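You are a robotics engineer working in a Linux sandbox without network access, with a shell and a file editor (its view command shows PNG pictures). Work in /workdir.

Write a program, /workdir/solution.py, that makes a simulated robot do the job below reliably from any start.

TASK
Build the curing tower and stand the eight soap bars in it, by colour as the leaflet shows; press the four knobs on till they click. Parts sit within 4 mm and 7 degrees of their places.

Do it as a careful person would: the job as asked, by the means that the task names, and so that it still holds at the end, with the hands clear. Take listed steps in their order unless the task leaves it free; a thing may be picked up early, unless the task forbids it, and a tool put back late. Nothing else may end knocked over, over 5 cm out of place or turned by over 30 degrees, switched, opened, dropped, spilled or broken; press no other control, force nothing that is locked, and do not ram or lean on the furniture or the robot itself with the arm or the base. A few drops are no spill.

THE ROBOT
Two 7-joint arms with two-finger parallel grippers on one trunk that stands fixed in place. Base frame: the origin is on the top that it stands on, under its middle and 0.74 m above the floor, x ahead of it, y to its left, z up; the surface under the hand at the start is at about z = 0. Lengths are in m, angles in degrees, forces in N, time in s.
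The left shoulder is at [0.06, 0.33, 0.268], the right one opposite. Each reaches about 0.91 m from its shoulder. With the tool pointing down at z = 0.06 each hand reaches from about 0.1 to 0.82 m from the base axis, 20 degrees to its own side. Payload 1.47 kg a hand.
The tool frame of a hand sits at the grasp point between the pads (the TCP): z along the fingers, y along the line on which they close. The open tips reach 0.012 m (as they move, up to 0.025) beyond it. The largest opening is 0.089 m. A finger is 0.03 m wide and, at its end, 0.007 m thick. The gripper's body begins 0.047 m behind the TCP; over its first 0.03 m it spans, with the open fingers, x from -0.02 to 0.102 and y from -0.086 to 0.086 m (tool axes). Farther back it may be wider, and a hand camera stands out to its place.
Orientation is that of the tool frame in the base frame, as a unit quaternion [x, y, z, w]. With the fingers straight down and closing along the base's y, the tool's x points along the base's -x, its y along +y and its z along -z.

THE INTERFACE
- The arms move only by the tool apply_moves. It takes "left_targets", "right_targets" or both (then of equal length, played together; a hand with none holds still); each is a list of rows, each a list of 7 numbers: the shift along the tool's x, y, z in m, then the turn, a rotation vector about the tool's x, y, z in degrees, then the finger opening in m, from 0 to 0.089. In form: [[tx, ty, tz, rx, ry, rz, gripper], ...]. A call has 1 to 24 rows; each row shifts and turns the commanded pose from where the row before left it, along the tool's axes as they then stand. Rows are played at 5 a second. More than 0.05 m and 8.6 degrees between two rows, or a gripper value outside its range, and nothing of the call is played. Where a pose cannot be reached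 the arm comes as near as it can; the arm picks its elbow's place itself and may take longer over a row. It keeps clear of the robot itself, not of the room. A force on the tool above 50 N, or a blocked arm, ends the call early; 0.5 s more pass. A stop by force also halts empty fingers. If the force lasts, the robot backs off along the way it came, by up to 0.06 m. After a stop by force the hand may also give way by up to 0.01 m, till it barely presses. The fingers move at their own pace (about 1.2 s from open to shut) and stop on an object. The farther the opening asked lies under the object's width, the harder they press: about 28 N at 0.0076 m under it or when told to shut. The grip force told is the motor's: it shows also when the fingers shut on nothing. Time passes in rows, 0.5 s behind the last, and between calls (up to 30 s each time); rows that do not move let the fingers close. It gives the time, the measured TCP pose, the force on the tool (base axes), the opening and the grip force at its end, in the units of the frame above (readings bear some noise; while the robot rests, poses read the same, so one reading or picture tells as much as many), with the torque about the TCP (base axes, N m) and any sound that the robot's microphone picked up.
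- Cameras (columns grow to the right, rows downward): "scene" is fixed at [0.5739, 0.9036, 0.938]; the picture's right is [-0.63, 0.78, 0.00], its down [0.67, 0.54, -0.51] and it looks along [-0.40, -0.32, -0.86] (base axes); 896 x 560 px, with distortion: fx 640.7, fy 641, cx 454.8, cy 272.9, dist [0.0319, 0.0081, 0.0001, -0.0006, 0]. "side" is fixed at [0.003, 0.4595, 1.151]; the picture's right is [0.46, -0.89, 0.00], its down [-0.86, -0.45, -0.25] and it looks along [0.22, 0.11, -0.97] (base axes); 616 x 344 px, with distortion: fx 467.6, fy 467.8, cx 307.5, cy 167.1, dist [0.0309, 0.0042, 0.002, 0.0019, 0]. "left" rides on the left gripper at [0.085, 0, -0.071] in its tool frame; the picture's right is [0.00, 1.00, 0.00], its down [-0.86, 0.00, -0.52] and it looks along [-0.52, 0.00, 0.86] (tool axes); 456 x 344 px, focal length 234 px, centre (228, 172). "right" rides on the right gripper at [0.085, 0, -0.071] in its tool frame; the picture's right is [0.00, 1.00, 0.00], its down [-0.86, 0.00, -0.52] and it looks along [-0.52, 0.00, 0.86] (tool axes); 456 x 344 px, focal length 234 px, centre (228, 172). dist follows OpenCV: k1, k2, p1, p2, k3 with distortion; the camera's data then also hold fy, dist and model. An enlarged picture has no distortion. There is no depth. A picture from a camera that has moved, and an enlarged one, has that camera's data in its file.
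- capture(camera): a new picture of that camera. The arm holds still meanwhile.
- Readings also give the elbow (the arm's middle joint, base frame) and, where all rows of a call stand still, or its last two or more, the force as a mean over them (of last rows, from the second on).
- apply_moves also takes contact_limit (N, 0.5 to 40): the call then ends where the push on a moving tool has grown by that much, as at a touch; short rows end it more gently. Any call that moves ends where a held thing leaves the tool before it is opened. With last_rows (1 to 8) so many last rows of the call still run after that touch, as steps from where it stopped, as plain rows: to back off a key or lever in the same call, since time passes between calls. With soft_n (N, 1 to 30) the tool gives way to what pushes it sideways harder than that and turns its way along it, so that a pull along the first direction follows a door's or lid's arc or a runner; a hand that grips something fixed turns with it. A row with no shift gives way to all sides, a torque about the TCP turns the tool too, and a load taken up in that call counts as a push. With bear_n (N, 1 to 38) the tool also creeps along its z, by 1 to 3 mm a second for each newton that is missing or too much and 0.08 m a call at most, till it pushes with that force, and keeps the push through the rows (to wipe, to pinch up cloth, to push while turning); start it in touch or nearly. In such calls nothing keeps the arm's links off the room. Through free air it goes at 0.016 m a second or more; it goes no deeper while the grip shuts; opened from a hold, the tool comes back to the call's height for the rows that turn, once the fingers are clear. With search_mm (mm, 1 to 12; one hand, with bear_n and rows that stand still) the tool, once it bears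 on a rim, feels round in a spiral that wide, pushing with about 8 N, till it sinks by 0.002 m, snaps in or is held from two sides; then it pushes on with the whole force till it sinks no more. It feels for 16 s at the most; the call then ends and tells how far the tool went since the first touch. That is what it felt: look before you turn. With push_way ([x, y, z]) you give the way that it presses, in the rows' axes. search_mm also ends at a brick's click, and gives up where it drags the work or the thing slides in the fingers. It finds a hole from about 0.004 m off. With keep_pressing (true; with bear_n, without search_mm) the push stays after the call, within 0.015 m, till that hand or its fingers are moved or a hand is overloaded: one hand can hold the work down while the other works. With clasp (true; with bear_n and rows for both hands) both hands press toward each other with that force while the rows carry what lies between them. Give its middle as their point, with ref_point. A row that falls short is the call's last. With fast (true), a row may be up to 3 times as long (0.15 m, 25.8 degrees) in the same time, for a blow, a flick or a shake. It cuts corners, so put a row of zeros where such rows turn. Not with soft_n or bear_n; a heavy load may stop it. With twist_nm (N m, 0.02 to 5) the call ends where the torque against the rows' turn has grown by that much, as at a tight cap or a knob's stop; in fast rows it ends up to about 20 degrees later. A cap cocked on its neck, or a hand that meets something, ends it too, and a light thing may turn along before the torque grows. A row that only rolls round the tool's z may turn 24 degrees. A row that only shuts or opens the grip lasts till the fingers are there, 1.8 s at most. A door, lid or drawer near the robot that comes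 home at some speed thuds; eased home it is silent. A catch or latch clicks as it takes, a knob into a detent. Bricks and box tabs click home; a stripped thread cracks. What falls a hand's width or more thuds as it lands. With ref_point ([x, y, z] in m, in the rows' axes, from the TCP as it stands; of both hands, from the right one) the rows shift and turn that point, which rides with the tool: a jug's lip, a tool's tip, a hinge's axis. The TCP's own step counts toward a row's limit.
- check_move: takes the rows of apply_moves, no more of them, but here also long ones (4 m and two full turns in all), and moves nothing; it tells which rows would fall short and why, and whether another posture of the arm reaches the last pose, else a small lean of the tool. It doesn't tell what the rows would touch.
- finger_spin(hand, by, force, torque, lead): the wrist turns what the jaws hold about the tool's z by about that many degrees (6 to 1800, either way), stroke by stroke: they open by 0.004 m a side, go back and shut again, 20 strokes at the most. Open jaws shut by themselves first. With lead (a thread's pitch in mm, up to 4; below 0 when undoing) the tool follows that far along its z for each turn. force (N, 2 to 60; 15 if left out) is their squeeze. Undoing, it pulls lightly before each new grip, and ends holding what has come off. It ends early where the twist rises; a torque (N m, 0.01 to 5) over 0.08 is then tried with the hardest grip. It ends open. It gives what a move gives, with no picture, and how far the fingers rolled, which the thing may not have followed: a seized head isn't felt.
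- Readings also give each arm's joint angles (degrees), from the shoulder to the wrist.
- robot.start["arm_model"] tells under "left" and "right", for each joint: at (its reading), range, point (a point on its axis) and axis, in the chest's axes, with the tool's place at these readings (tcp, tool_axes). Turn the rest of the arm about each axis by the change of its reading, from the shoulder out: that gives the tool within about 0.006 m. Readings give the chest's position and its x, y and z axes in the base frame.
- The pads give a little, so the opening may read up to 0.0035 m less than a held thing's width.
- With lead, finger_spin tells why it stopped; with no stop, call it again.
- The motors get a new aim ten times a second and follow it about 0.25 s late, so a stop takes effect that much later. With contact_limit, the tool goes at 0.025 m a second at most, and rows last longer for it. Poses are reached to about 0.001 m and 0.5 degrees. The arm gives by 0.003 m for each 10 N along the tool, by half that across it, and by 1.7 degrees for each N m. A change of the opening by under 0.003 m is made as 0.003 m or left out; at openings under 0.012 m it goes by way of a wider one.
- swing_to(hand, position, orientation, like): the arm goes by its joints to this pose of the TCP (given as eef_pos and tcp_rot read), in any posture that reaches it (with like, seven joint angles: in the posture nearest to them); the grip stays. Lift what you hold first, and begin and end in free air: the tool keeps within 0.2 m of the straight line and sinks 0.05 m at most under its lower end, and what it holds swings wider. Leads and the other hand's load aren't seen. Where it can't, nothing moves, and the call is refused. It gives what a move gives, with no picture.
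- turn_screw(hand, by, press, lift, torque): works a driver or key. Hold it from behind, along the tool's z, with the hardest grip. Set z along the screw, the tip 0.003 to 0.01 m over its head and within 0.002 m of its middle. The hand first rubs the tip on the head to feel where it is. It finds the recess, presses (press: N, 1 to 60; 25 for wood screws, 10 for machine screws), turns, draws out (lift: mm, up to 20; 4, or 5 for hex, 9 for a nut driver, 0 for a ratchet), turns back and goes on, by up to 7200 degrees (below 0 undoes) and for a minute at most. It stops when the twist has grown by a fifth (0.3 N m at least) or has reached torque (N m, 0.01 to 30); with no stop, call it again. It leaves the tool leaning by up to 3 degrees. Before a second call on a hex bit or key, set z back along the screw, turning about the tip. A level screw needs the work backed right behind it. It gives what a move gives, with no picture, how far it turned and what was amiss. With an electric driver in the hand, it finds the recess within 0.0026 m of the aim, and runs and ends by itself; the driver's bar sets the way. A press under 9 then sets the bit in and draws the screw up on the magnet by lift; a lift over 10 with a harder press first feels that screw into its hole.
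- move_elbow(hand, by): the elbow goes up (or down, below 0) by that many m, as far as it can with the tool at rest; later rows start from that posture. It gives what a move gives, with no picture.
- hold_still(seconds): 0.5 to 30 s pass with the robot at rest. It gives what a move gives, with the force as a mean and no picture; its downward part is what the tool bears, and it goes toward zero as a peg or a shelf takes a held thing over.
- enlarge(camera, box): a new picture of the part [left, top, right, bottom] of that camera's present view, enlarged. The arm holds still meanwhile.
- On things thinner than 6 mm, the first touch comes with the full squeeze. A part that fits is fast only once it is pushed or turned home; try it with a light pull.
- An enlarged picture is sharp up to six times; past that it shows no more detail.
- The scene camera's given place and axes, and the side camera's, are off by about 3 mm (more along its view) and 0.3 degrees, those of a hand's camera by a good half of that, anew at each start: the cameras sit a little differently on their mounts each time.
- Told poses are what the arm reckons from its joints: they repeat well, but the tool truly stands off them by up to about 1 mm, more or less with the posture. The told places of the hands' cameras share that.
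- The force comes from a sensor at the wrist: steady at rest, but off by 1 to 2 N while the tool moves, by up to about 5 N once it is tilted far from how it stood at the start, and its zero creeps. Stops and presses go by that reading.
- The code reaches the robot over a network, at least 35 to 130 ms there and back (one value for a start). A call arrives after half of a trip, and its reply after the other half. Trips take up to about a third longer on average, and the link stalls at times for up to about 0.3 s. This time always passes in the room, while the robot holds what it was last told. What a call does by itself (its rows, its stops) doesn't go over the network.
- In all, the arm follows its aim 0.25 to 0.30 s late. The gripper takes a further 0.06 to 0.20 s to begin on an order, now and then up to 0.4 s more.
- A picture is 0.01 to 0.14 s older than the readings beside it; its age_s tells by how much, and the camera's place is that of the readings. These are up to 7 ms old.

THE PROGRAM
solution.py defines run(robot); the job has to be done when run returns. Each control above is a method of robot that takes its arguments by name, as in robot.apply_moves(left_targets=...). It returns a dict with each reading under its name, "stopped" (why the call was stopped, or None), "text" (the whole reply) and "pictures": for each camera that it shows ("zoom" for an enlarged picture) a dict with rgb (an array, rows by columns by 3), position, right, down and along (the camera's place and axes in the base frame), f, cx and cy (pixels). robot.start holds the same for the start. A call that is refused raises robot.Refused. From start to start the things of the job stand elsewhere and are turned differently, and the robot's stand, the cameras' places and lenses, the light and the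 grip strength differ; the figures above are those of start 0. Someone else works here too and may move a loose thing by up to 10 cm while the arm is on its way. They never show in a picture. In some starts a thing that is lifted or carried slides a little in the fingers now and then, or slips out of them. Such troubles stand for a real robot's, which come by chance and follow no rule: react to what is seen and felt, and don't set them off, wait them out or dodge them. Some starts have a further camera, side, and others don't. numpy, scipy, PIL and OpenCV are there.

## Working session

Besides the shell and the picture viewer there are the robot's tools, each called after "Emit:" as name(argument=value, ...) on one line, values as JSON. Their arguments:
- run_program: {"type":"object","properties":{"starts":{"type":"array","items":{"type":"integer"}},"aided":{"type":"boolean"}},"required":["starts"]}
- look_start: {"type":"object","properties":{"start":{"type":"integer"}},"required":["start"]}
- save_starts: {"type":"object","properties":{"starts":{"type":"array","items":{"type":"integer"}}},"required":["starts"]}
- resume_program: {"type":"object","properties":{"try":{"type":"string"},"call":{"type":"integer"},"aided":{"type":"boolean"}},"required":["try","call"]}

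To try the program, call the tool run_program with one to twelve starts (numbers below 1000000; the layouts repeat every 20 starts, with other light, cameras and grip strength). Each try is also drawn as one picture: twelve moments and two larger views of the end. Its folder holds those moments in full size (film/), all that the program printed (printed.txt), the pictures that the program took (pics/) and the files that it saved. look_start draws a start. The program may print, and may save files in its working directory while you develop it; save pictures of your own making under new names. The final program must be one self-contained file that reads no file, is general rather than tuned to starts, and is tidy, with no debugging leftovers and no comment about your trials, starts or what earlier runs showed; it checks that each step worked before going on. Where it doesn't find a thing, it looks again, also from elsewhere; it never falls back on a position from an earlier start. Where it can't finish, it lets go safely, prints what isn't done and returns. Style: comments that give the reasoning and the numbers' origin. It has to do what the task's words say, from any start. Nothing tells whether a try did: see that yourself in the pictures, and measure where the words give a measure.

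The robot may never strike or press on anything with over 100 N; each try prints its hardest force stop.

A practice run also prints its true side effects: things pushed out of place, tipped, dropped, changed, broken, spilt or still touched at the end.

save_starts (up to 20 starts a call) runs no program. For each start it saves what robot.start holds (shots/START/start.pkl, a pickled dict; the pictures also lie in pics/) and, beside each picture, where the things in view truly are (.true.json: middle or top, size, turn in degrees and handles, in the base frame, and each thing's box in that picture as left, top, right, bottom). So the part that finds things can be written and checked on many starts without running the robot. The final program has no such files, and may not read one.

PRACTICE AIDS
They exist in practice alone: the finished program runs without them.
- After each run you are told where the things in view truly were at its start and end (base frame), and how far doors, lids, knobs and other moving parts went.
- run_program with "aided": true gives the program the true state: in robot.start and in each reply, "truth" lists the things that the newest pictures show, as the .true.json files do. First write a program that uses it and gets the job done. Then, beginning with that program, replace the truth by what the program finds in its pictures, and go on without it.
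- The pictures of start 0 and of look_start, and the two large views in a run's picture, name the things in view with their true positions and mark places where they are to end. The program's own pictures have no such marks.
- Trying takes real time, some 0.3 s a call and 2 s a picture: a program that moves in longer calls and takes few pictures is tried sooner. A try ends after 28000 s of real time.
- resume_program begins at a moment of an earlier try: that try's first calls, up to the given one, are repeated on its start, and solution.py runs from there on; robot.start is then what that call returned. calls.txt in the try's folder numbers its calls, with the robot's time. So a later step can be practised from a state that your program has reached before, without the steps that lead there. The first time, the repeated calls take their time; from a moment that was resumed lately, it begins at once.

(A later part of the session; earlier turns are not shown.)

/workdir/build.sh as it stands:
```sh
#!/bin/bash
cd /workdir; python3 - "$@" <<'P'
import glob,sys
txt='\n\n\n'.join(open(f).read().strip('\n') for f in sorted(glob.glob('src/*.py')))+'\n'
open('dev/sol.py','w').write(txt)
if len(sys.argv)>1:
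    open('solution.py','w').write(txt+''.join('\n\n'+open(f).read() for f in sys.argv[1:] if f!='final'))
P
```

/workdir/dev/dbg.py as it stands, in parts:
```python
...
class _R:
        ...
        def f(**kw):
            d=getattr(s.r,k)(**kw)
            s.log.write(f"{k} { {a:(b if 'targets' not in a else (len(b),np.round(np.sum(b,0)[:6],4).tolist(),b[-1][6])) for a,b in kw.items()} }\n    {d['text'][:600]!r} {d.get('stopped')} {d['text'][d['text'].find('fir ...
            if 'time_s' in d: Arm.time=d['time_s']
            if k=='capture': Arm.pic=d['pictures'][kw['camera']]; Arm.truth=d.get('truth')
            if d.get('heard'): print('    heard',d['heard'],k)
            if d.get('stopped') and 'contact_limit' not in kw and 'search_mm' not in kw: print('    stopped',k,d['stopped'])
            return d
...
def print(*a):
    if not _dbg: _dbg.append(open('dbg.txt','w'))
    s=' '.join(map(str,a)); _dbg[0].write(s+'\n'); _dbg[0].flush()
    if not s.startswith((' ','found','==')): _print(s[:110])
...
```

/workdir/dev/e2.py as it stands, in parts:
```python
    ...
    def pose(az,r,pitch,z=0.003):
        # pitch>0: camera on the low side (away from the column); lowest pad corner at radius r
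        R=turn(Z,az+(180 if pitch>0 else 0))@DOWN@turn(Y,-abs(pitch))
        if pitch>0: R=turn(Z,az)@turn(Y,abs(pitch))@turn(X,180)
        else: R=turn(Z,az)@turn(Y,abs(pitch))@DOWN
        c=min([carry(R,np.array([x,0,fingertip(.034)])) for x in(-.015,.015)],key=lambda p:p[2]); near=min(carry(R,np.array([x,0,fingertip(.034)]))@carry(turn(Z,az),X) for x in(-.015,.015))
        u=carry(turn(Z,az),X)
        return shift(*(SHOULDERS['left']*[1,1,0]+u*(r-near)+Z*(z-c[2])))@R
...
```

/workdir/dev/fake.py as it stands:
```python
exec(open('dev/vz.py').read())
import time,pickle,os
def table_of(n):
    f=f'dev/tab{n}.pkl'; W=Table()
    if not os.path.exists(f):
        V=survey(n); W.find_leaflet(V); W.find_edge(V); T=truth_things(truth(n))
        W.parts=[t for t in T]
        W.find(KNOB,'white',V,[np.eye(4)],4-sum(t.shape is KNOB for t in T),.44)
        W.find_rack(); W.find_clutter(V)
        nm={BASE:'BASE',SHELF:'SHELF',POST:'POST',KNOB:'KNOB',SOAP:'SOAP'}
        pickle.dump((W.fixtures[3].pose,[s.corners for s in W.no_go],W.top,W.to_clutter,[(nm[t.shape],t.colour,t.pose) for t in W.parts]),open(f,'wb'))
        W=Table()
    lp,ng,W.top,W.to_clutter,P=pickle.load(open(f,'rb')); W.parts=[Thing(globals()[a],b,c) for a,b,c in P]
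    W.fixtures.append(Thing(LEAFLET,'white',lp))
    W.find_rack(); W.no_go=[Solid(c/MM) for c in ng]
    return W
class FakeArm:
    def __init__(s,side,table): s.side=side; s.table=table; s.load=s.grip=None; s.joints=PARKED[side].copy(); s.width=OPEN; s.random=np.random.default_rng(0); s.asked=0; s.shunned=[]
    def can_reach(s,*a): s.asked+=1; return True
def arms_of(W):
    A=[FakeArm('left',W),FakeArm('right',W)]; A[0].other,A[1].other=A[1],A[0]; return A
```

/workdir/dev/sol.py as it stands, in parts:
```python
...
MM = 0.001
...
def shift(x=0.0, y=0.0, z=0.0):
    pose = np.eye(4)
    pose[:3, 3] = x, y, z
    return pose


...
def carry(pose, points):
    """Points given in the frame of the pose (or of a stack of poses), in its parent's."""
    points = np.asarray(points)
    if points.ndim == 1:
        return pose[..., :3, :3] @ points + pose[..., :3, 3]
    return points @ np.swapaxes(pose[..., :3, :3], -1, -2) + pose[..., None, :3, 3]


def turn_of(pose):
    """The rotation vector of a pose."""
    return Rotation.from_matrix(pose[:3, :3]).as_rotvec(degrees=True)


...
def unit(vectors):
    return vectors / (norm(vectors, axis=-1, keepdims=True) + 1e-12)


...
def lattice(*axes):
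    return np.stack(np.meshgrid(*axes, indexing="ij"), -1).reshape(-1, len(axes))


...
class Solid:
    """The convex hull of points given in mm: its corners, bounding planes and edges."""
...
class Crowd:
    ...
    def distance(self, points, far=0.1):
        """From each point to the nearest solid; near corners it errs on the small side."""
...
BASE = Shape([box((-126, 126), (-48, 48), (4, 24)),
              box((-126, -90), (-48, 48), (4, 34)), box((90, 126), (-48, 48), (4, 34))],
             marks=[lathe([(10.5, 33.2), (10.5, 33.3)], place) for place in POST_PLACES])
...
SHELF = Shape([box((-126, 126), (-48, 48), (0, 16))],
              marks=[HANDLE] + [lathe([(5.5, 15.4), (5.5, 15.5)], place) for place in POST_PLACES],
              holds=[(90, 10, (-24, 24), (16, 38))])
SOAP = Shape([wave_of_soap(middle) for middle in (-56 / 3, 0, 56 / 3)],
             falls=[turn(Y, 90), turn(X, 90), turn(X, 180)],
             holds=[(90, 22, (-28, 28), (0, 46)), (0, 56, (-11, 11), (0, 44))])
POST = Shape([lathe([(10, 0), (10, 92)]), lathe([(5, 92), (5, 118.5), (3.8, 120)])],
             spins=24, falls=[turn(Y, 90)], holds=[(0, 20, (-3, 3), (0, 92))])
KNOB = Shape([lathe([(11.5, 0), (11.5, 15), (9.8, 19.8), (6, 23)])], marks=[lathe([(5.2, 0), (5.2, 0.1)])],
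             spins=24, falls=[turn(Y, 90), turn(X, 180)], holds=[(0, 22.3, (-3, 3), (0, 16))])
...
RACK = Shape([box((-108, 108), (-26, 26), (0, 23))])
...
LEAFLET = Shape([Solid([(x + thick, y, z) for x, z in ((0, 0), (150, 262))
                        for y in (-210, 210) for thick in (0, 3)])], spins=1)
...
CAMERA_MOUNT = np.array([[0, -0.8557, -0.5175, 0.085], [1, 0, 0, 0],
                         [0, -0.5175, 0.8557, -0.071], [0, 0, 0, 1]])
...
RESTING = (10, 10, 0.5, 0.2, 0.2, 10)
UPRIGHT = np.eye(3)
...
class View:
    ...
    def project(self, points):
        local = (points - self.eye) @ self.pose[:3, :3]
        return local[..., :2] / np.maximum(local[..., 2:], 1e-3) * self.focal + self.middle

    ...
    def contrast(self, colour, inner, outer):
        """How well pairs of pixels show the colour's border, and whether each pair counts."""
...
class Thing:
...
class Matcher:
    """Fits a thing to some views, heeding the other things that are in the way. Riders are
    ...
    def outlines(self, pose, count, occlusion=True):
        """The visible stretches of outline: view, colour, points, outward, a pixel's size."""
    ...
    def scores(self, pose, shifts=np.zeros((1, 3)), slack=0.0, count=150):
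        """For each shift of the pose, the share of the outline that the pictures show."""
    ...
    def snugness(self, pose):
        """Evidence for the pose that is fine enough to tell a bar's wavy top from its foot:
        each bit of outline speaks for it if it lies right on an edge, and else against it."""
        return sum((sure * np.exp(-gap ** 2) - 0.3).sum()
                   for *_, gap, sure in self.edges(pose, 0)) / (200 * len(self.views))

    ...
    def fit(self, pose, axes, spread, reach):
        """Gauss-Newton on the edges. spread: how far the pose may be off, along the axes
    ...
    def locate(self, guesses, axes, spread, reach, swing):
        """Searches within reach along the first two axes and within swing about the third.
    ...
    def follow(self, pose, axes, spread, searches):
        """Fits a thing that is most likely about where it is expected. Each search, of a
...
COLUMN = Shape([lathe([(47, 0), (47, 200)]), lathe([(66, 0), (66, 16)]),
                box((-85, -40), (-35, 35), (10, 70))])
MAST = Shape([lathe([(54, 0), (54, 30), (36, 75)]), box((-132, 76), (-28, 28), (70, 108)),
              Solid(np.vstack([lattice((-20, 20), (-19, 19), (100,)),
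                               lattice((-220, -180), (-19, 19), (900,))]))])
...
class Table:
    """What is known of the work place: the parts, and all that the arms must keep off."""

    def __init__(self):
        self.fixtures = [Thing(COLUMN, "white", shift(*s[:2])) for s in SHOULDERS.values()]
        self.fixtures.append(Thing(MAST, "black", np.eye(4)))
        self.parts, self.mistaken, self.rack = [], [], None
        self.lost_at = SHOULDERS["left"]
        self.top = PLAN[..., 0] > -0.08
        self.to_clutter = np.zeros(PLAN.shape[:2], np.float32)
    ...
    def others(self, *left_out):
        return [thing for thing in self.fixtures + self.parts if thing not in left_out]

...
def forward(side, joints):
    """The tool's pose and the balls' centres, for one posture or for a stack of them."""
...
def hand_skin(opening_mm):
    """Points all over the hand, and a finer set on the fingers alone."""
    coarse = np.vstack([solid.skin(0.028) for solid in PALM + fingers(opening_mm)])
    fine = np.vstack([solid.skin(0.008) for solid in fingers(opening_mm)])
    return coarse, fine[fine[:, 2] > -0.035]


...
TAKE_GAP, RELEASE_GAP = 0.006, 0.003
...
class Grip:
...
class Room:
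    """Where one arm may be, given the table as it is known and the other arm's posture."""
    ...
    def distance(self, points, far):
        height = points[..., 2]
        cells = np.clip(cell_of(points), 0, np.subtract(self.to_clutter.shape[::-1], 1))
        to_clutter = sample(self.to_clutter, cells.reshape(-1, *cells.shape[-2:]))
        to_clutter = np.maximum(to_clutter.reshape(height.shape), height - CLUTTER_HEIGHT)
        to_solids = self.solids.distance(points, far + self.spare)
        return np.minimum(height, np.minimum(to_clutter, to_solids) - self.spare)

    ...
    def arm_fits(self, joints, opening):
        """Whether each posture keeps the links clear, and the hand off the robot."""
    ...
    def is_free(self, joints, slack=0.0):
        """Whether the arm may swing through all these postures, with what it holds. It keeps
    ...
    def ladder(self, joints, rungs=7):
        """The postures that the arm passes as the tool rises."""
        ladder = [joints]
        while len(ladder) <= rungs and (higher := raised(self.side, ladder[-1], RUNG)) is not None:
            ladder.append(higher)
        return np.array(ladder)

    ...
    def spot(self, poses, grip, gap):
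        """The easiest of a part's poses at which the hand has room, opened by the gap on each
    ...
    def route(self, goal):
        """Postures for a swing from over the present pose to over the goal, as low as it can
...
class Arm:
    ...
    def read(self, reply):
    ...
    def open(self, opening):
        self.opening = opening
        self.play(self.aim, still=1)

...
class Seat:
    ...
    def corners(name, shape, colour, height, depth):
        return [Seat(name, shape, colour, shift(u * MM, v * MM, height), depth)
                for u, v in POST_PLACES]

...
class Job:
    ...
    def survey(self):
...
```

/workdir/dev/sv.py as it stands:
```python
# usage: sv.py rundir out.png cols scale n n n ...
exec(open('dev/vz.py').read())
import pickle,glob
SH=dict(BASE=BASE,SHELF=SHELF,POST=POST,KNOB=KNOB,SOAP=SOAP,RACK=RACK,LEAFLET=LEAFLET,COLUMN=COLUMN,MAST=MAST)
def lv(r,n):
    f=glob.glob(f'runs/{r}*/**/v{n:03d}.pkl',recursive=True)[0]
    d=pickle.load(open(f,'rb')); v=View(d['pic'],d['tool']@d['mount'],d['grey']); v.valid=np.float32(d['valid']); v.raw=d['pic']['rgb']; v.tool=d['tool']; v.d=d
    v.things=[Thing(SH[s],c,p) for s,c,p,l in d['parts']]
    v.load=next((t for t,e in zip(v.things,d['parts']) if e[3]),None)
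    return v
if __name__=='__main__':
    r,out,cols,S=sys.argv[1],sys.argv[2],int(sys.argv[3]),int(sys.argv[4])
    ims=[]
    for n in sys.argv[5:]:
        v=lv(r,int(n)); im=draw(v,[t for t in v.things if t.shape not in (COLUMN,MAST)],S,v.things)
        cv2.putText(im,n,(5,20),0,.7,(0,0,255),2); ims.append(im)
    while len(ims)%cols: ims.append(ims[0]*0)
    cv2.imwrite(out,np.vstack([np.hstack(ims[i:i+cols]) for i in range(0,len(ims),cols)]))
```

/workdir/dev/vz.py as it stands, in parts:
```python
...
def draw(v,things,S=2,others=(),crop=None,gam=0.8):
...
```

View /tmp/a.png

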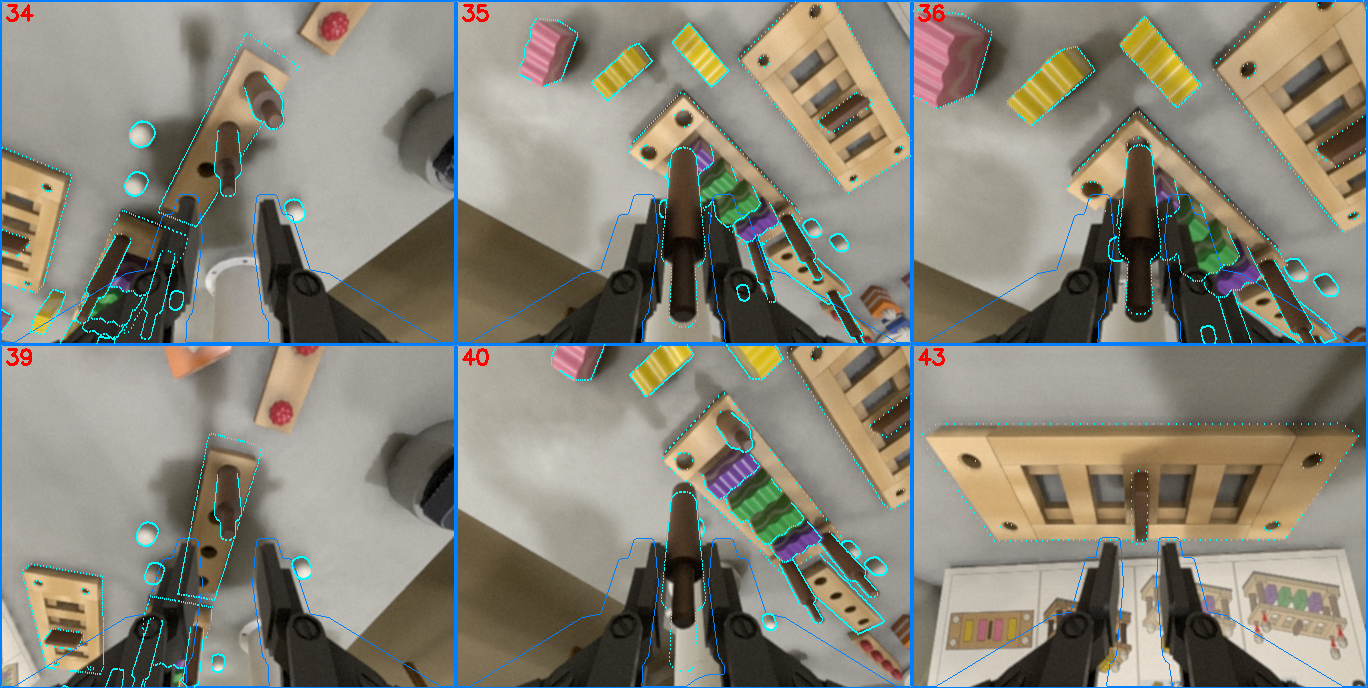

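```bash
cd /workdir; export OMP_NUM_THREADS=1; ./build.sh >/dev/null; cat > dev/t27.py <<'E'
__name__='x'
exec(open('dev/sv.py').read()); exec(open('dev/fake.py').read())
def state(r,n):
    v=lv(r,n); d=v.d; W=Table(); W.fixtures=[t for t in v.things if t.shape in (COLUMN,MAST,LEAFLET,RACK)]; W.parts=[t for t in v.things if t not in W.fixtures]
    W.rack=next((t for t in W.fixtures if t.shape is RACK),None)
    W.top=d['top']; W.to_clutter=np.float32(d['to_clutter']); W.no_go=[Solid(c/MM) for c in d['no_go']]
    A=arms_of(W); a=A[d['side']=='right']; a.joints=d['joints']; a.other.joints=d['other']; a.width=d['width']; a.tool=d['tool']; a.load=v.load
    if d['grip']: a.grip=Grip(*d['grip'])
    return v,W,a
E
cat > /tmp/x.py <<'E'
exec(open('dev/t27.py').read())
for n in (30,34,39):
    v,W,a=state('023_start49',n)
    t=min([p for p in W.parts if p.shape is POST],key=lambda p:norm((p.centre-v.tool[:3,3])[:2]))
    o=min(v.d['truth'],key=lambda o:norm(o['centre']-t.centre))
    m=Matcher(t,[v],W.others(t)); p,s=m.locate([t.pose],UPRIGHT,RESTING,.008,8)
    print(n,o['name'],o['tilt'],'before',(t.centre-o['centre'])/MM,'after',(carry(p,POST.centre)-o['centre'])/MM,s,v.tool[:3,0],v.d['mount'][:3,3]-CAMERA_MOUNT[:3,3])
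v,W,a=state('023_start49',43)
sh=[p for p in W.parts if p.shape is SHELF][0]; base=[p for p in W.parts if p.shape is BASE][0]
a.joints=np.array([-26.3, -21.9, 19.2, 167.0, 25.4, 20.7, 150.0]); tool=forward('left',a.joints)[0]
a.grip=Grip(inv(sh.pose)@shift(z=-.05)@tool,.01); a.load=sh; a.width=.01
R=Room(a,a.other.joints); L=R.ladder(a.joints); print(L.round(),[R.is_free(q[None]) for q in L])
sp=Room(a,care=.8).spot(shift(z=.002)@base.pose@shift(z=.104)@SHELF.spins,a.grip,RELEASE_GAP); L=R.ladder(sp.joints); print(L.round(),[R.is_free(q[None]) for q in L])
print(R.route(sp.joints))
E
python /tmp/x.py
```

```text
30 tower post 0 before [ 0.24  0.17 -0.  ] after [-0.52  0.43 -0.13] 0.8252991896409255 [ 0.49 -0.86 -0.13] [0. 0. 0.]
34 tower post 0 before [-0.2   0.26  0.17] after [-1.52  1.11  0.12] 0.645222317088734 [ 0.5  -0.87  0.  ] [0. 0. 0.]
39 tower post 0 before [0.13 0.47 0.13] after [-2.29  5.7   0.11] 0.6597257153741245 [ 0.26 -0.97  0.  ] [0. 0. 0.]
[[-26. -22.  19. 167.  25.  21. 150.]
 [-27. -29.  19. 165.  23.  29. 151.]
 [-28. -34.  18. 163.  22.  37. 152.]
 [-29. -38.  17. 160.  20.  43. 153.]
 [-30. -40.  16. 156.  19.  50. 154.]
 [-30. -42.  15. 152.  18.  55. 154.]
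 [-31. -43.  15. 148.  17.  61. 155.]
 [-31. -43.  14. 143.  16.  65. 155.]] [np.False_, np.False_, np.False_, np.False_, np.False_, np.False_, np.False_, np.False_]
[[-14. -40.  -5. 162.  -7.  72. -14.]
 [-14. -42.  -4. 158.  -7.  78. -14.]
 [-14. -44.  -4. 154.  -7.  84. -15.]
 [-13. -44.  -4. 150.  -6.  89. -15.]
 [-13. -44.  -3. 145.  -6.  94. -15.]
 [-13. -44.  -3. 139.  -6.  99. -16.]
 [-13. -43.  -3. 134.  -6. 103. -16.]
 [-13. -41.  -3. 128.  -6. 108. -16.]] [np.False_, np.False_, np.True_, np.True_, np.True_, np.True_, np.True_, np.True_]
None
```

```bash
cd /workdir; export OMP_NUM_THREADS=1; cat > /tmp/x.py <<'E'
exec(open('dev/t27.py').read())
ims=[]
for n in (30,34,39):
    v,W,a=state('023_start49',n)
    t=min([p for p in W.parts if p.shape is POST],key=lambda p:norm((p.centre-v.tool[:3,3])[:2]))
    m=Matcher(t,[v],W.others(t)); p,s=m.locate([t.pose],UPRIGHT,RESTING,.008,8); p2=m.fit(t.pose,UPRIGHT,np.divide(RESTING,3),.003)
    print(m.scores(t.pose),s,m.scores(p2),(p2-t.pose)[:3,3]/MM, m.snugness(t.pose),m.snugness(p),m.snugness(p2))
    c=v.project(t.centre).astype(int); cr=[c[0]-35,c[1]-65,c[0]+35,c[1]+65]
    ims+= [draw(v,[t],4,W.others(),cr),draw(v,[Thing(POST,'brown',p)],4,W.others(t),cr)]
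cv2.imwrite('/tmp/a.png',np.hstack(ims))
v,W,a=state('023_start49',43)
sh=[p for p in W.parts if p.shape is SHELF][0]; base=[p for p in W.parts if p.shape is BASE][0]
a.joints=np.array([-26.3, -21.9, 19.2, 167.0, 25.4, 20.7, 150.0]); tool=forward('left',a.joints)[0]
a.grip=Grip(inv(sh.pose)@shift(z=-.05)@tool,.01); a.load=sh; a.width=.01
R=Room(a,a.other.joints); L=R.ladder(a.joints)
for q in L:
    T=forward('left',q)[0]; P=carry(T@inv(a.grip.tool),SHELF.skin); d=R.distance(P,.04); print(R.arm_fits(q[None],.01),R.distance(carry(T,hand_skin(10)[0]),.04).min(),d.min(),P[d.argmin()]*1000)
print([(s.corners.min(0)/MM,s.corners.max(0)/MM) for s in W.no_go],W.fixtures[3].pose[:3,3],turn_of(W.fixtures[3].pose))
E
python /tmp/x.py
```

```text
[0.81] 0.8252991896409255 [0.82] [-0.68  0.11 -0.01] 0.03678297476335147 0.0722149603074465 0.0715036577736193
[0.59] 0.645222317088734 [0.64] [-1.13  0.51 -0.  ] -0.05267138265672682 -0.01621707829545679 -0.01506172199268307
[0.58] 0.6597257153741245 [0.61] [-1.21  0.75 -0.01] -0.005000582955808488 0.06666126677658432 0.0053785920655770635
[ True] 0.012260496616363525 -0.015223443508148193 [445.22 265.54  50.56]
[ True] 0.012262672185897827 -0.01522555947303772 [445.23 265.57  80.53]
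[ True] 0.012262046337127686 -0.015229761600494385 [445.23 265.59 110.51]
[ True] 0.012260675430297852 -0.015233725309371948 [445.23 265.6  140.5 ]
[ True] 0.023412853479385376 -0.01523694396018982 [445.24 265.6  170.49]
[ True] 0.023411333560943604 -0.015239417552947998 [445.24 265.6  200.49]
[ True] 0.02340996265411377 -0.015241354703903198 [445.24 265.6  230.49]
[ True] 0.02340877056121826 -0.014537274837493896 [444.58 370.6  260.46]
[(array([ 430., -900.,    0.]), array([ 700., 1400.,  275.])), (array([150., 852.,   0.]), array([ 700., 1400.,  160.])), (array([440., 902.,   0.]), array([ 700., 1400.,  275.]))] [0.22 0.14 0.  ] [ 0.    0.   91.52]
```

View /tmp/a.png

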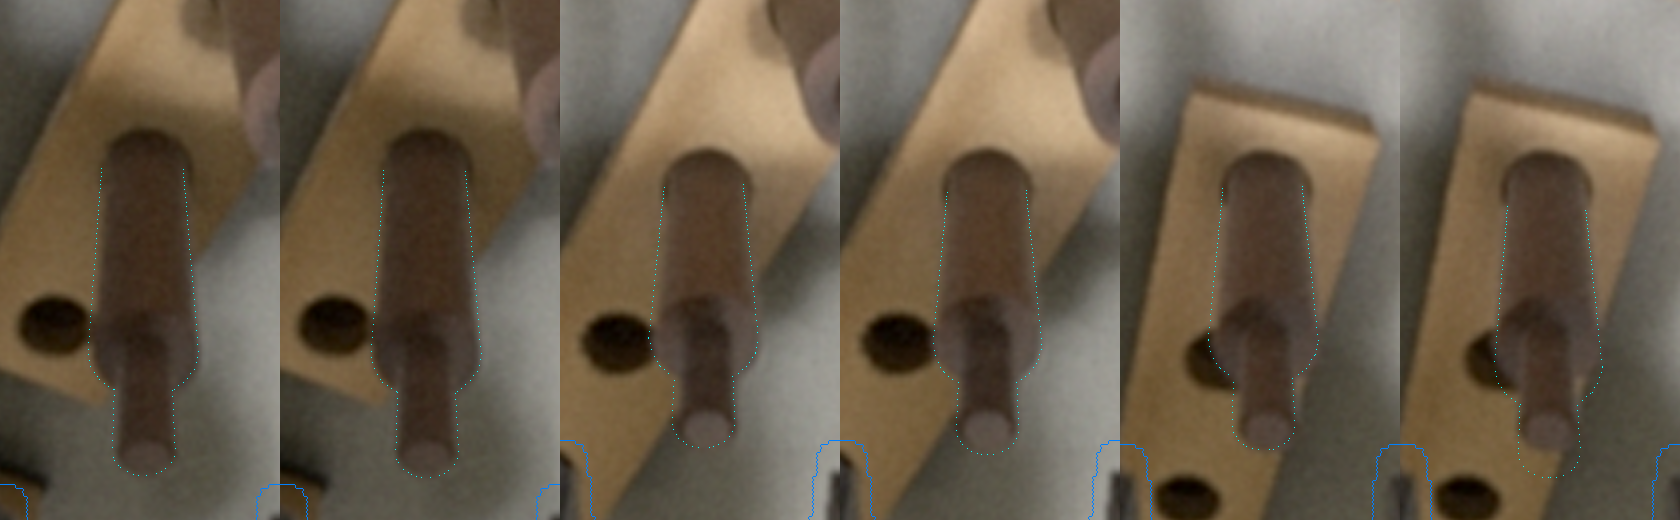

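```bash
cd /workdir; export OMP_NUM_THREADS=1; cat > /tmp/x.py <<'E'
exec(open('dev/t27.py').read())
runs=['021_start41','021_start46','018_start42']+[f'023_start{k}' for k in (43,44,45,47,48,49)]
ims=[]
for r in runs:
    V=[lv(r,n) for n in range(1,7)]; W=Table()
    l=Thing(LEAFLET,'white'); m=Matcher(l,V,W.fixtures)
    res=[m.locate([shift(0.5, y)], UPRIGHT, RESTING, 0.1, 35) for y in (0.2, 0.35, 0.5, 0.65)]
    p,s=max(res,key=lambda f:f[1]); l.pose=p
    print(r,[round(x[1],2) for x in res],p[:3,3],turn_of(p)[2].round(), [Matcher(l,[v],W.fixtures).scores(p)[0].round(2) for v in V], Matcher(Thing(LEAFLET,'any'),V,W.fixtures).scores(p))
    if r.endswith('49'): ims=[draw(v,[l],1) for v in V]
cv2.imwrite('/tmp/a.png',np.vstack([np.hstack(ims[:3]),np.hstack(ims[3:])]))
for r,ns in (('023_start49',(30,34,39)),):
  for n in ns:
    v,W,a=state(r,n)
    t=min([p for p in W.parts if p.shape is POST],key=lambda p:norm((p.centre-v.tool[:3,3])[:2]))
    for z in (.12,.09,.06):
        P=carry(t.pose,np.array([0,0,z])); P=P+.0075*unit((v.eye-P)*(1,1,0))*(-1 if z==.09 else z<.1); u=v.project(P).round().astype(int); print(n,z,v.hue[u[1],u[0]].round(),v.saturation[u[1],u[0]].round(2),v.light[u[1],u[0]].round(2))
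E
python /tmp/x.py
```

```text
021_start41 [np.float64(0.15), np.float64(0.96), np.float64(0.75), np.float64(0.46)] [0.49 0.34 0.  ] -6.0 [np.float64(0.0), np.float64(0.0), np.float64(0.88), np.float64(0.99), np.float64(1.0), np.float64(0.24)] [0.96]
021_start46 [np.float64(0.22), np.float64(0.95), np.float64(0.14), np.float64(0.18)] [0.5  0.33 0.  ] 3.0 [np.float64(0.0), np.float64(0.0), np.float64(0.87), np.float64(1.0), np.float64(0.81), np.float64(0.24)] [0.98]
018_start42 [np.float64(0.24), np.float64(0.3), np.float64(0.92), np.float64(0.44)] [0.48 0.41 0.  ] 1.0 [np.float64(0.0), np.float64(0.0), np.float64(0.93), np.float64(0.79), np.float64(1.0), np.float64(0.39)] [0.95]
023_start43 [np.float64(0.37), np.float64(0.88), np.float64(0.27), np.float64(0.67)] [0.49 0.4  0.  ] 3.0 [np.float64(0.0), np.float64(0.0), np.float64(1.0), np.float64(0.79), np.float64(1.0), np.float64(0.13)] [0.92]
023_start44 [np.float64(0.51), np.float64(0.87), np.float64(0.87), np.float64(0.15)] [0.5  0.41 0.  ] -6.0 [np.float64(0.0), np.float64(0.0), np.float64(0.85), np.float64(0.75), np.float64(0.98), np.float64(0.26)] [0.92]
023_start45 [np.float64(0.88), np.float64(0.13), np.float64(0.14), np.float64(0.16)] [0.51 0.21 0.  ] 3.0 [np.float64(0.03), np.float64(0.0), np.float64(0.98), np.float64(0.87), np.float64(0.37), np.float64(0.15)] [0.88]
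023_start47 [np.float64(0.34), np.float64(0.31), np.float64(0.61), np.float64(0.25)] [0.49 0.37 0.  ] 6.0 [np.float64(0.0), np.float64(0.0), np.float64(0.86), np.float64(0.54), np.float64(0.47), np.float64(0.14)] [0.71]
023_start48 [np.float64(0.27), np.float64(0.09), np.float64(0.68), np.float64(0.56)] [0.47 0.53 0.  ] -15.0 [np.float64(0.0), np.float64(0.0), np.float64(0.67), np.float64(0.82), np.float64(0.65), np.float64(0.19)] [0.7]
023_start49 [np.float64(0.24), np.float64(0.24), np.float64(0.24), np.float64(0.18)] [0.58 0.3  0.  ] 3.0 [np.float64(0.0), np.float64(0.0), np.float64(0.09), np.float64(0.2), np.float64(0.04), np.float64(0.0)] [0.53]
30 0.12 -5.0 0.32 -1.06
30 0.09 -4.0 0.58 -1.47
30 0.06 -0.0 0.74 -1.45
34 0.12 -10.0 0.22 -0.79
34 0.09 -3.0 0.48 -1.48
34 0.06 0.0 0.68 -1.09
39 0.12 -10.0 0.36 -0.94
39 0.09 -3.0 0.65 -1.3
39 0.06 -5.0 0.59 -1.15
```

View /tmp/a.png

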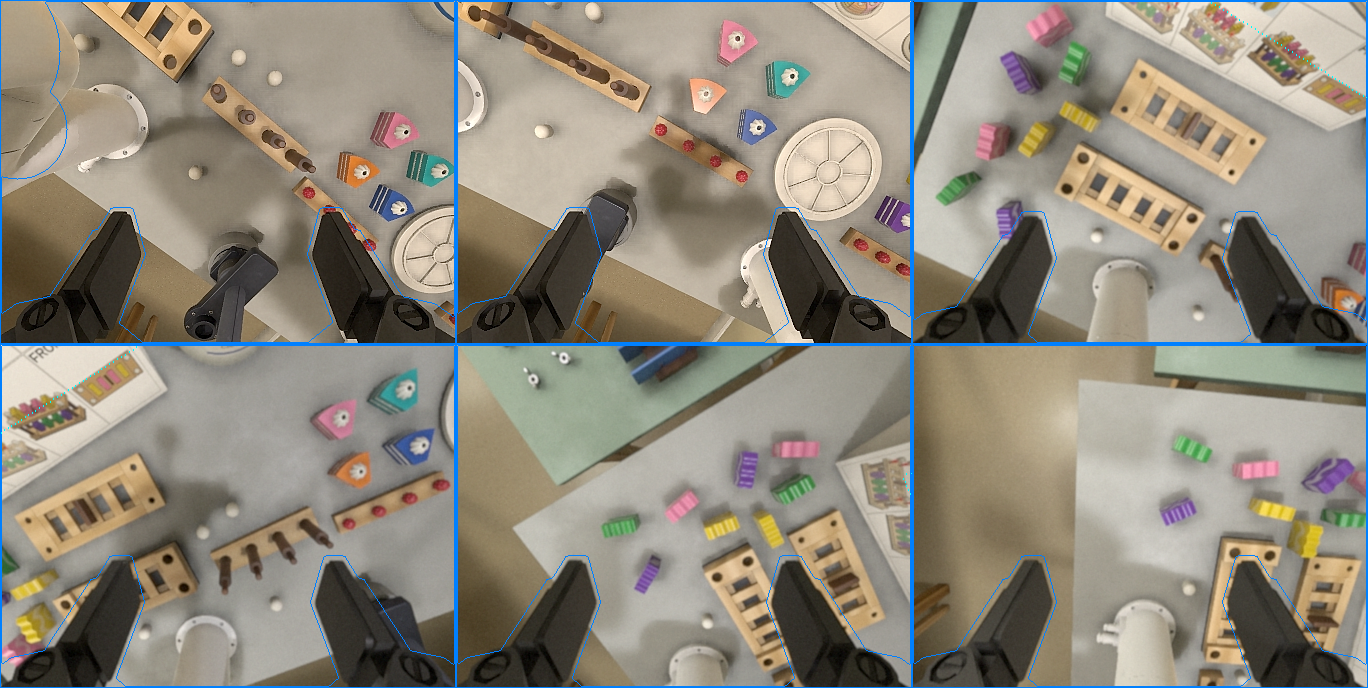

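```bash
cd /workdir; export OMP_NUM_THREADS=1; for d in runs/01[78]_* runs/019* runs/02*; do f=$d/dbg.txt; [ -f $f ] || f=$d/printed.txt; echo "$(basename $d): $(grep -v '^ \|^==\|^found' $f | sed 's/the part //; s/the //g' | cut -c1-40 | uniq -c | tr -s ' ' | tr '\n' ';' | cut -c1-600)"; done; python - <<'E'
import glob,re,collections,numpy as np
L=collections.defaultdict(list);T=collections.defaultdict(list)
for f in glob.glob('runs/02[13]*/dbg.txt'):
    if 'start43' in f: continue
    for l in open(f):
        if l.startswith('=='): k=l.split()[1]
        m=re.search(r'load score (\S+)',l)
        if m: L[k].append(float(m[1]))
        m=re.search(r'tower score (\S+)',l)
        if m: T[k].append(float(m[1]))
for k in L: print(k,len(L[k]),np.sort(L[k])[:5],np.median(L[k]),'tower',np.sort(T[k])[:6],np.median(T[k]))
E
```

```text
017_start0:  1 green bar: sits askew; 1 green bar: did not go in; 1 green bar: sits askew; 1 post: did not go in; 1 The tower is complete.; 151 ;
017_start21:  1 green bar: is not in its seat; 2 green bar: a swing was refused: it found; 1 green bar: is not where it was seen; 1 green bar: a swing was stopped: stopped ; 1 green bar: a swing was refused: it found; 1 green bar: there is no free way; 1 green bar: a swing was refused: it found; 1 Not done: green bar, purple bar, post, p; 151 ;
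017_start22:  1 purple bar: slipped out of fingers; 1 green bar: slipped out of fingers; 7 green bar: hand cannot get at part; 1 Not done: green bar, purple bar, post, p; 151 ;
017_start23:  1 green bar: sits askew; 2 green bar: arm did not get there: None; 1 green bar: is not in its seat; 1 green bar: hand cannot get at part; 3 green bar: is not where it was seen; 1 Not done: green bar, green bar, purple b; 151 ;
018_start41:  1 knob: seen from close by, there is no ro; 7 knob: there is no way to set down; 1 Not done: knob, knob, knob, knob, yellow; 1 time 471 looks 48 cpu 60;
018_start42:  1 purple bar: did not go in; 1 The tower is complete.; 1 time 836 looks 77 cpu 120;
018_start43:  8 purple bar: there is no free way; 1 Not done: purple bar, post, post, post, ; 1 time 198 looks 20 cpu 35;
018_start44:  1 purple bar: slipped out of fingers; 1 green bar: slipped out of fingers; 2 green bar: did not go in; 1 knob: seen from close by, there is no ro; 7 knob: there is no way to set down; 1 Not done: knob, knob, knob, knob, yellow; 1 time 674 looks 62 cpu 117;
019_start41:  1 flipped 0 [0.4 0.023 0.011] True; 1 flipped -1 [0.4 0.023 0.011] True; 1 Not done: post, knob; 1 time 116 looks 12 cpu 37;
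020_start41:  1 flipped 0 [0.032 0.612 0.012] True; 1 flipped -1 [0.339 0.047 0.011] True; 1 Not done: post, knob; 1 time 210 looks 18 cpu 52;
021_start41:  1 knob: seen from close by, there is no ro; 1 The tower is complete.; 1 time 842 looks 80 cpu 135;
021_start43:  5 knob: a part is not where it was seen; 1 knob: seen from close by, there is no ro; 4 knob: a swing was refused: it found no w; 1 knob: fingers shut to 0 mm; 3 knob: seen from close by, there is no ro; 4 knob: hand cannot get at part; 1 Not done: knob, knob, yellow bar, pink b; 1 time 943 looks 74 cpu 924;
021_start44:  1 green bar: slipped out of fingers; 8 knob: a swing was refused: it found no w; 1 Not done: knob, knob, yellow bar, pink b; 1 time 660 looks 57 cpu 168;
021_start45:  8 knob: a swing was refused: it found no w; 1 Not done: knob, yellow bar, pink bar, pi; 1 time 612 looks 54 cpu 128;
021_start46:  1 green bar: slipped out of fingers; 2 green bar: sits askew; 1 The tower is complete.; 1 time 1052 looks 95 cpu 187;
021_start47:  3 survey: there is no free way; 8 purple bar: there is no free way; 1 Not done: purple bar, green bar, green b; 1 time 16 looks 0 cpu 9;
022_start45:  1 [ 61. -32.8 2.6 148.8 108.6 -25.3 -82; 1 frac1 REF [61.0, -33.0, 3.0, 149.0, 109.; 1 frac0.75 REF [61.0, -33.0, 3.0, 149.0, 1; 1 frac0.5 REF [61.0, -33.0, 3.0, 149.0, 10; 1 frac0.35 OK [48.0, -36.0, 1.0, 152.0, 92; 1 rest OK [23.0, -43.0, -3.0, 157.0, 60.0,; 1 back REF [24.0, -43.0, -4.0, 157.0, 59.0; 1 j1 OK [23.0, -43.0, -4.0, 157.0, 59.0, 3; 1 j2 OK [24.0, -43.0, -4.0, 157.0, 59.0, 3; 1 j3 OK [24.0, -43.0, -3.0, 157.0, 59.0, 3; 1 j4 OK [24.0, -43.0, -3.0, 157.0, 59.0, 3; 1 j5 OK [24.0, -43.0, -3.0, 157.0, 60.0, 3; 1 j6 OK [25.0, -43.0, -4.0, 157.0, 60.0, 3; 1 j7 OK [25.0, -43.0, -4.0, 15
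023_start43:  1 knob: knob did not click; 2 knob: a swing was refused: it found no w; 1 pink bar: arm did not get there: None; 2 pink bar: hand met something on its way ; 1 pink bar: was set down, to be looked at ; 1 pink bar: a swing was refused: it found ; 2 pink bar: a part is not where it was see; 1 pink bar: is not in its seat; 1 pink bar: a part is not where it was see; 1 pink bar: fingers shut to 0 mm; 1 pink bar: a part is not where it was see; 1 pink bar: fingers shut to 0 mm; 1 Not done: pink bar, yellow bar; 1 time 2337 looks 172 cpu 1027;
023_start44:  1 The tower is complete.; 1 time 898 looks 70 cpu 204;
023_start45:  3 knob: tower is not to be seen; 1 The tower is complete.; 1 time 892 looks 75 cpu 175;
023_start47:  1 knob: a part is not where it was seen; 1 The tower is complete.; 1 time 809 looks 74 cpu 149;
023_start48:  1 The tower is complete.; 1 time 899 looks 73 cpu 170;
023_start49:  8 shelf: there is no free way; 1 Not done: shelf, knob, knob, knob, knob,; 1 time 529 looks 43 cpu 133;
purple 36 [1.24 1.25 1.29 1.3  1.3 ] 1.41 tower [0.58 0.68 0.7  0.72 0.73 0.75] 0.86
green 40 [1.21 1.21 1.25 1.26 1.26] 1.355 tower [0.67 0.68 0.69 0.69 0.69 0.69] 0.86
post 72 [1.01 1.09 1.15 1.18 1.19] 1.625 tower [0.65 0.65 0.66 0.67 0.67 0.68] 0.81
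shelf 16 [1.17 1.25 1.3  1.34 1.35] 1.435 tower [0.71 0.72 0.72 0.76 0.78 0.79] 0.855
knob 62 [0.58 0.67 0.83 0.84 0.85] 1.1549999999999998 tower [0.27 0.27 0.35 0.41 0.52 0.62] 0.765
yellow 24 [1.07 1.23 1.28 1.29 1.32] 1.43 tower [0.58 0.59 0.6  0.61 0.66 0.66] 0.71
pink 24 [1.34 1.36 1.39 1.5  1.51] 1.615 tower [0.53 0.54 0.55 0.59 0.6  0.61] 0.72
```

```bash
cd /workdir; export OMP_NUM_THREADS=1; cat > /tmp/x.py <<'E'
exec(open('dev/t27.py').read())
def diag(v,W,S=2):
    base=[p for p in W.parts if p.shape is BASE][0]
    seated=[p for p in W.parts if p is not base and p is not v.load and abs(carry(inv(base.pose),p.centre)[:2]/(.125,.045)).max()<1]
    m=Matcher(base,[v],W.others(base),seated); p=m.fit(base.pose,UPRIGHT,(2,2,.5,.05,.05,.7),.003)
    im=draw(v,[],S)
    for view,colour,points,outward,pixel in m.outlines(p,150):
        st,c=view.contrast(colour,view.project(points-outward*1.6*pixel),view.project(points+outward*1.6*pixel))
        for q,s,k in zip((view.project(points)+.5)*S,st,c):
            if k>.5: cv2.circle(im,q.astype(int).tolist(),2,(0,255,0) if s>.5 else (0,0,255),-1)
    cv2.putText(im,f'{m.scores(p)[0]:.2f}',(5,25),0,.8,(255,0,0),2)
    return im
ims=[diag(*state(r,n)[:2]) for r,n in (('023_start43',62),('023_start45',48))]
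cv2.imwrite('/tmp/a.png',np.hstack(ims))
E
python /tmp/x.py; grep -n -B3 'not to be seen' runs/023_start45*/dbg.txt | grep '\[v' | head -3
```

```text
223-  [v53 t=629 cpu=125]
227-  [v54 t=638 cpu=128]
234-  [v56 t=650 cpu=134]
```

View /tmp/a.png

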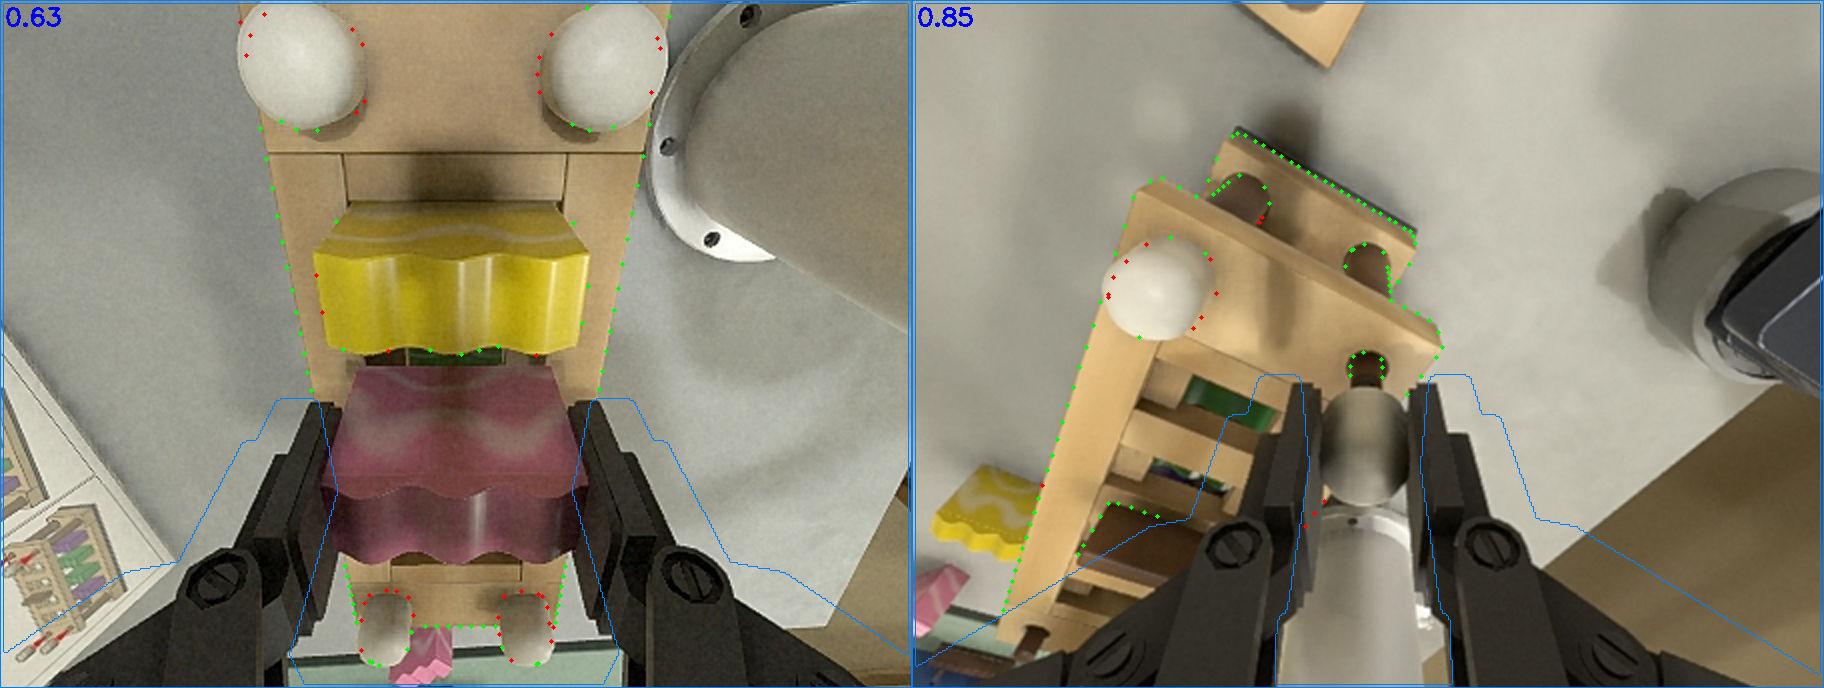

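```bash
cd /workdir; export OMP_NUM_THREADS=1; cat > dev/t28.py <<'E'
exec(open('dev/t27.py').read())
def surveys(which):
    for k in which:
        if k<40: yield k,survey(k)
        else:
            r={41:'021',46:'021',42:'018'}.get(k,'023' if k<50 else '0*')+f'_start{k}'
            yield k,[lv(r,n) for n in range(1,7)]
E
cat > /tmp/x.py <<'E'
exec(open('dev/t28.py').read())
for k,V in surveys(list(range(20,40))+list(range(41,50))):
    W=Table(); l=Thing(LEAFLET,'white'); m=Matcher(l,V,W.fixtures); t=time.time()
    res=[m.locate([shift(x, y)], UPRIGHT, RESTING, 0.05, 24) for x,y in lattice((.47,.54),np.arange(.15,.7,.09))]
    p,s=max(res,key=lambda f:f[1]); l.pose=p
    print(k,np.sort([x[1] for x in res])[::-1][:5],(p[:2,3]/MM).round(),turn_of(p)[2].round(),round(time.time()-t))
E
python /tmp/x.py
```

```text
20 [0.98 0.98 0.7  0.7  0.66] [489. 508.] -8.0 19
21 [0.97 0.97 0.67 0.64 0.64] [494. 344.] -6.0 20
22 [0.91 0.9  0.61 0.6  0.56] [475. 407.] 0.0 20
23 [0.83 0.83 0.59 0.55 0.54] [491. 401.] 3.0 20
24 [0.93 0.93 0.71 0.68 0.65] [497. 411.] -6.0 19
25 [0.84 0.84 0.76 0.68 0.5 ] [508. 212.] 3.0 19
26 [0.96 0.96 0.76 0.76 0.72] [495. 333.] 3.0 20
27 [0.95 0.95 0.95 0.95 0.69] [489. 373.] 6.0 20
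28 [0.79 0.79 0.48 0.48 0.46] [473. 528.] -15.0 19
29 [0.91 0.91 0.91 0.91 0.6 ] [493. 387.] 6.0 15
30 [0.73 0.72 0.46 0.45 0.45] [467. 382.] 8.0 14
31 [0.83 0.83 0.56 0.56 0.53] [492. 492.] 1.0 15
32 [0.97 0.97 0.63 0.63 0.61] [472. 326.] 7.0 16
33 [0.95 0.62 0.59 0.58 0.49] [466. 341.] -5.0 18
34 [0.78 0.68 0.64 0.62 0.47] [469. 626.] -3.0 15
35 [0.93 0.7  0.6  0.55 0.46] [440. 266.] -6.0 15
36 [0.94 0.93 0.63 0.62 0.61] [447. 449.] 1.0 15
37 [0.96 0.96 0.73 0.73 0.67] [487. 327.] 1.0 16
38 [0.87 0.87 0.68 0.66 0.61] [502. 522.] -2.0 18
39 [0.92 0.91 0.91 0.91 0.61] [488. 379.] -1.0 20
41 [0.96 0.96 0.87 0.84 0.78] [493. 344.] -6.0 17
42 [0.92 0.92 0.86 0.75 0.72] [476. 406.] 1.0 18
43 [0.88 0.88 0.75 0.74 0.71] [492. 401.] 3.0 19
44 [0.9  0.9  0.88 0.87 0.75] [498. 410.] -6.0 19
45 [0.89 0.88 0.88 0.7  0.7 ] [512. 212.] 3.0 18
46 [0.96 0.96 0.8  0.8  0.8 ] [496. 333.] 3.0 19
47 [0.62 0.62 0.62 0.62 0.46] [490. 372.] 6.0 17
48 [0.68 0.63 0.59 0.59 0.57] [474. 528.] -15.0 15
49 [0.83 0.83 0.83 0.83 0.67] [493. 382.] 5.0 18
```

```bash
cd /workdir; export OMP_NUM_THREADS=1; cat > /tmp/x.py <<'E'
exec(open('dev/t27.py').read())
import re,collections
R=collections.defaultdict(list)
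for r in ['021_start41','021_start46']+[f'023_start{k}' for k in (43,44,45,47,48,49)]:
    txt=open(glob.glob(f'runs/{r}*/dbg.txt')[0]).read()
    for m in re.finditer(r'take \w+ at \[([^\]]*)\].*\n(?:.*heard.*\n|.*MISS.*\n|.*REFUSED.*\n)*  \[v(\d+)',txt):
        c=np.array(m[1].split(),float); v,W,a=state(r,int(m[2])); t=min(W.parts,key=lambda p:norm(p.centre-c))
        if norm(t.centre-c)>.003 or not v.d['truth']: continue
        o=min(v.d['truth'],key=lambda o:norm(o['centre']-t.centre))
        if norm((o['centre']-t.centre)[:2])>.012: continue
        M=Matcher(t,[v],W.others(t)); e=lambda p:norm((carry(p,t.shape.centre)-o['centre'])[:2])/MM
        row=[e(t.pose),e(M.locate([t.pose],UPRIGHT,RESTING,.008,8)[0])]
        for s in (3,1,.5): row.append(e(M.follow(t.pose,UPRIGHT,(s,s,.2,.1,.1,3),((.008,8),(.025,30)))[0]))
        R[{SOAP:'soap',POST:'post',KNOB:'knob',SHELF:'shelf'}[t.shape]].append(row)
for k,x in R.items(): x=np.array(x); print(k,len(x),'mean',x.mean(0),'max',x.max(0))
E
python /tmp/x.py
```

```text
soap 63 mean [1.08 1.05 1.   0.85 0.89] max [ 4.31 18.96 18.94 12.55 12.01]
post 32 mean [0.92 1.26 0.75 0.67 0.76] max [2.29 6.58 1.65 1.29 1.97]
shelf 8 mean [1.41 0.74 0.68 0.73 0.88] max [2.43 1.21 1.11 1.2  1.54]
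knob 15 mean [1.63 0.78 0.8  0.77 0.75] max [8.38 1.48 1.48 1.31 1.34]
```

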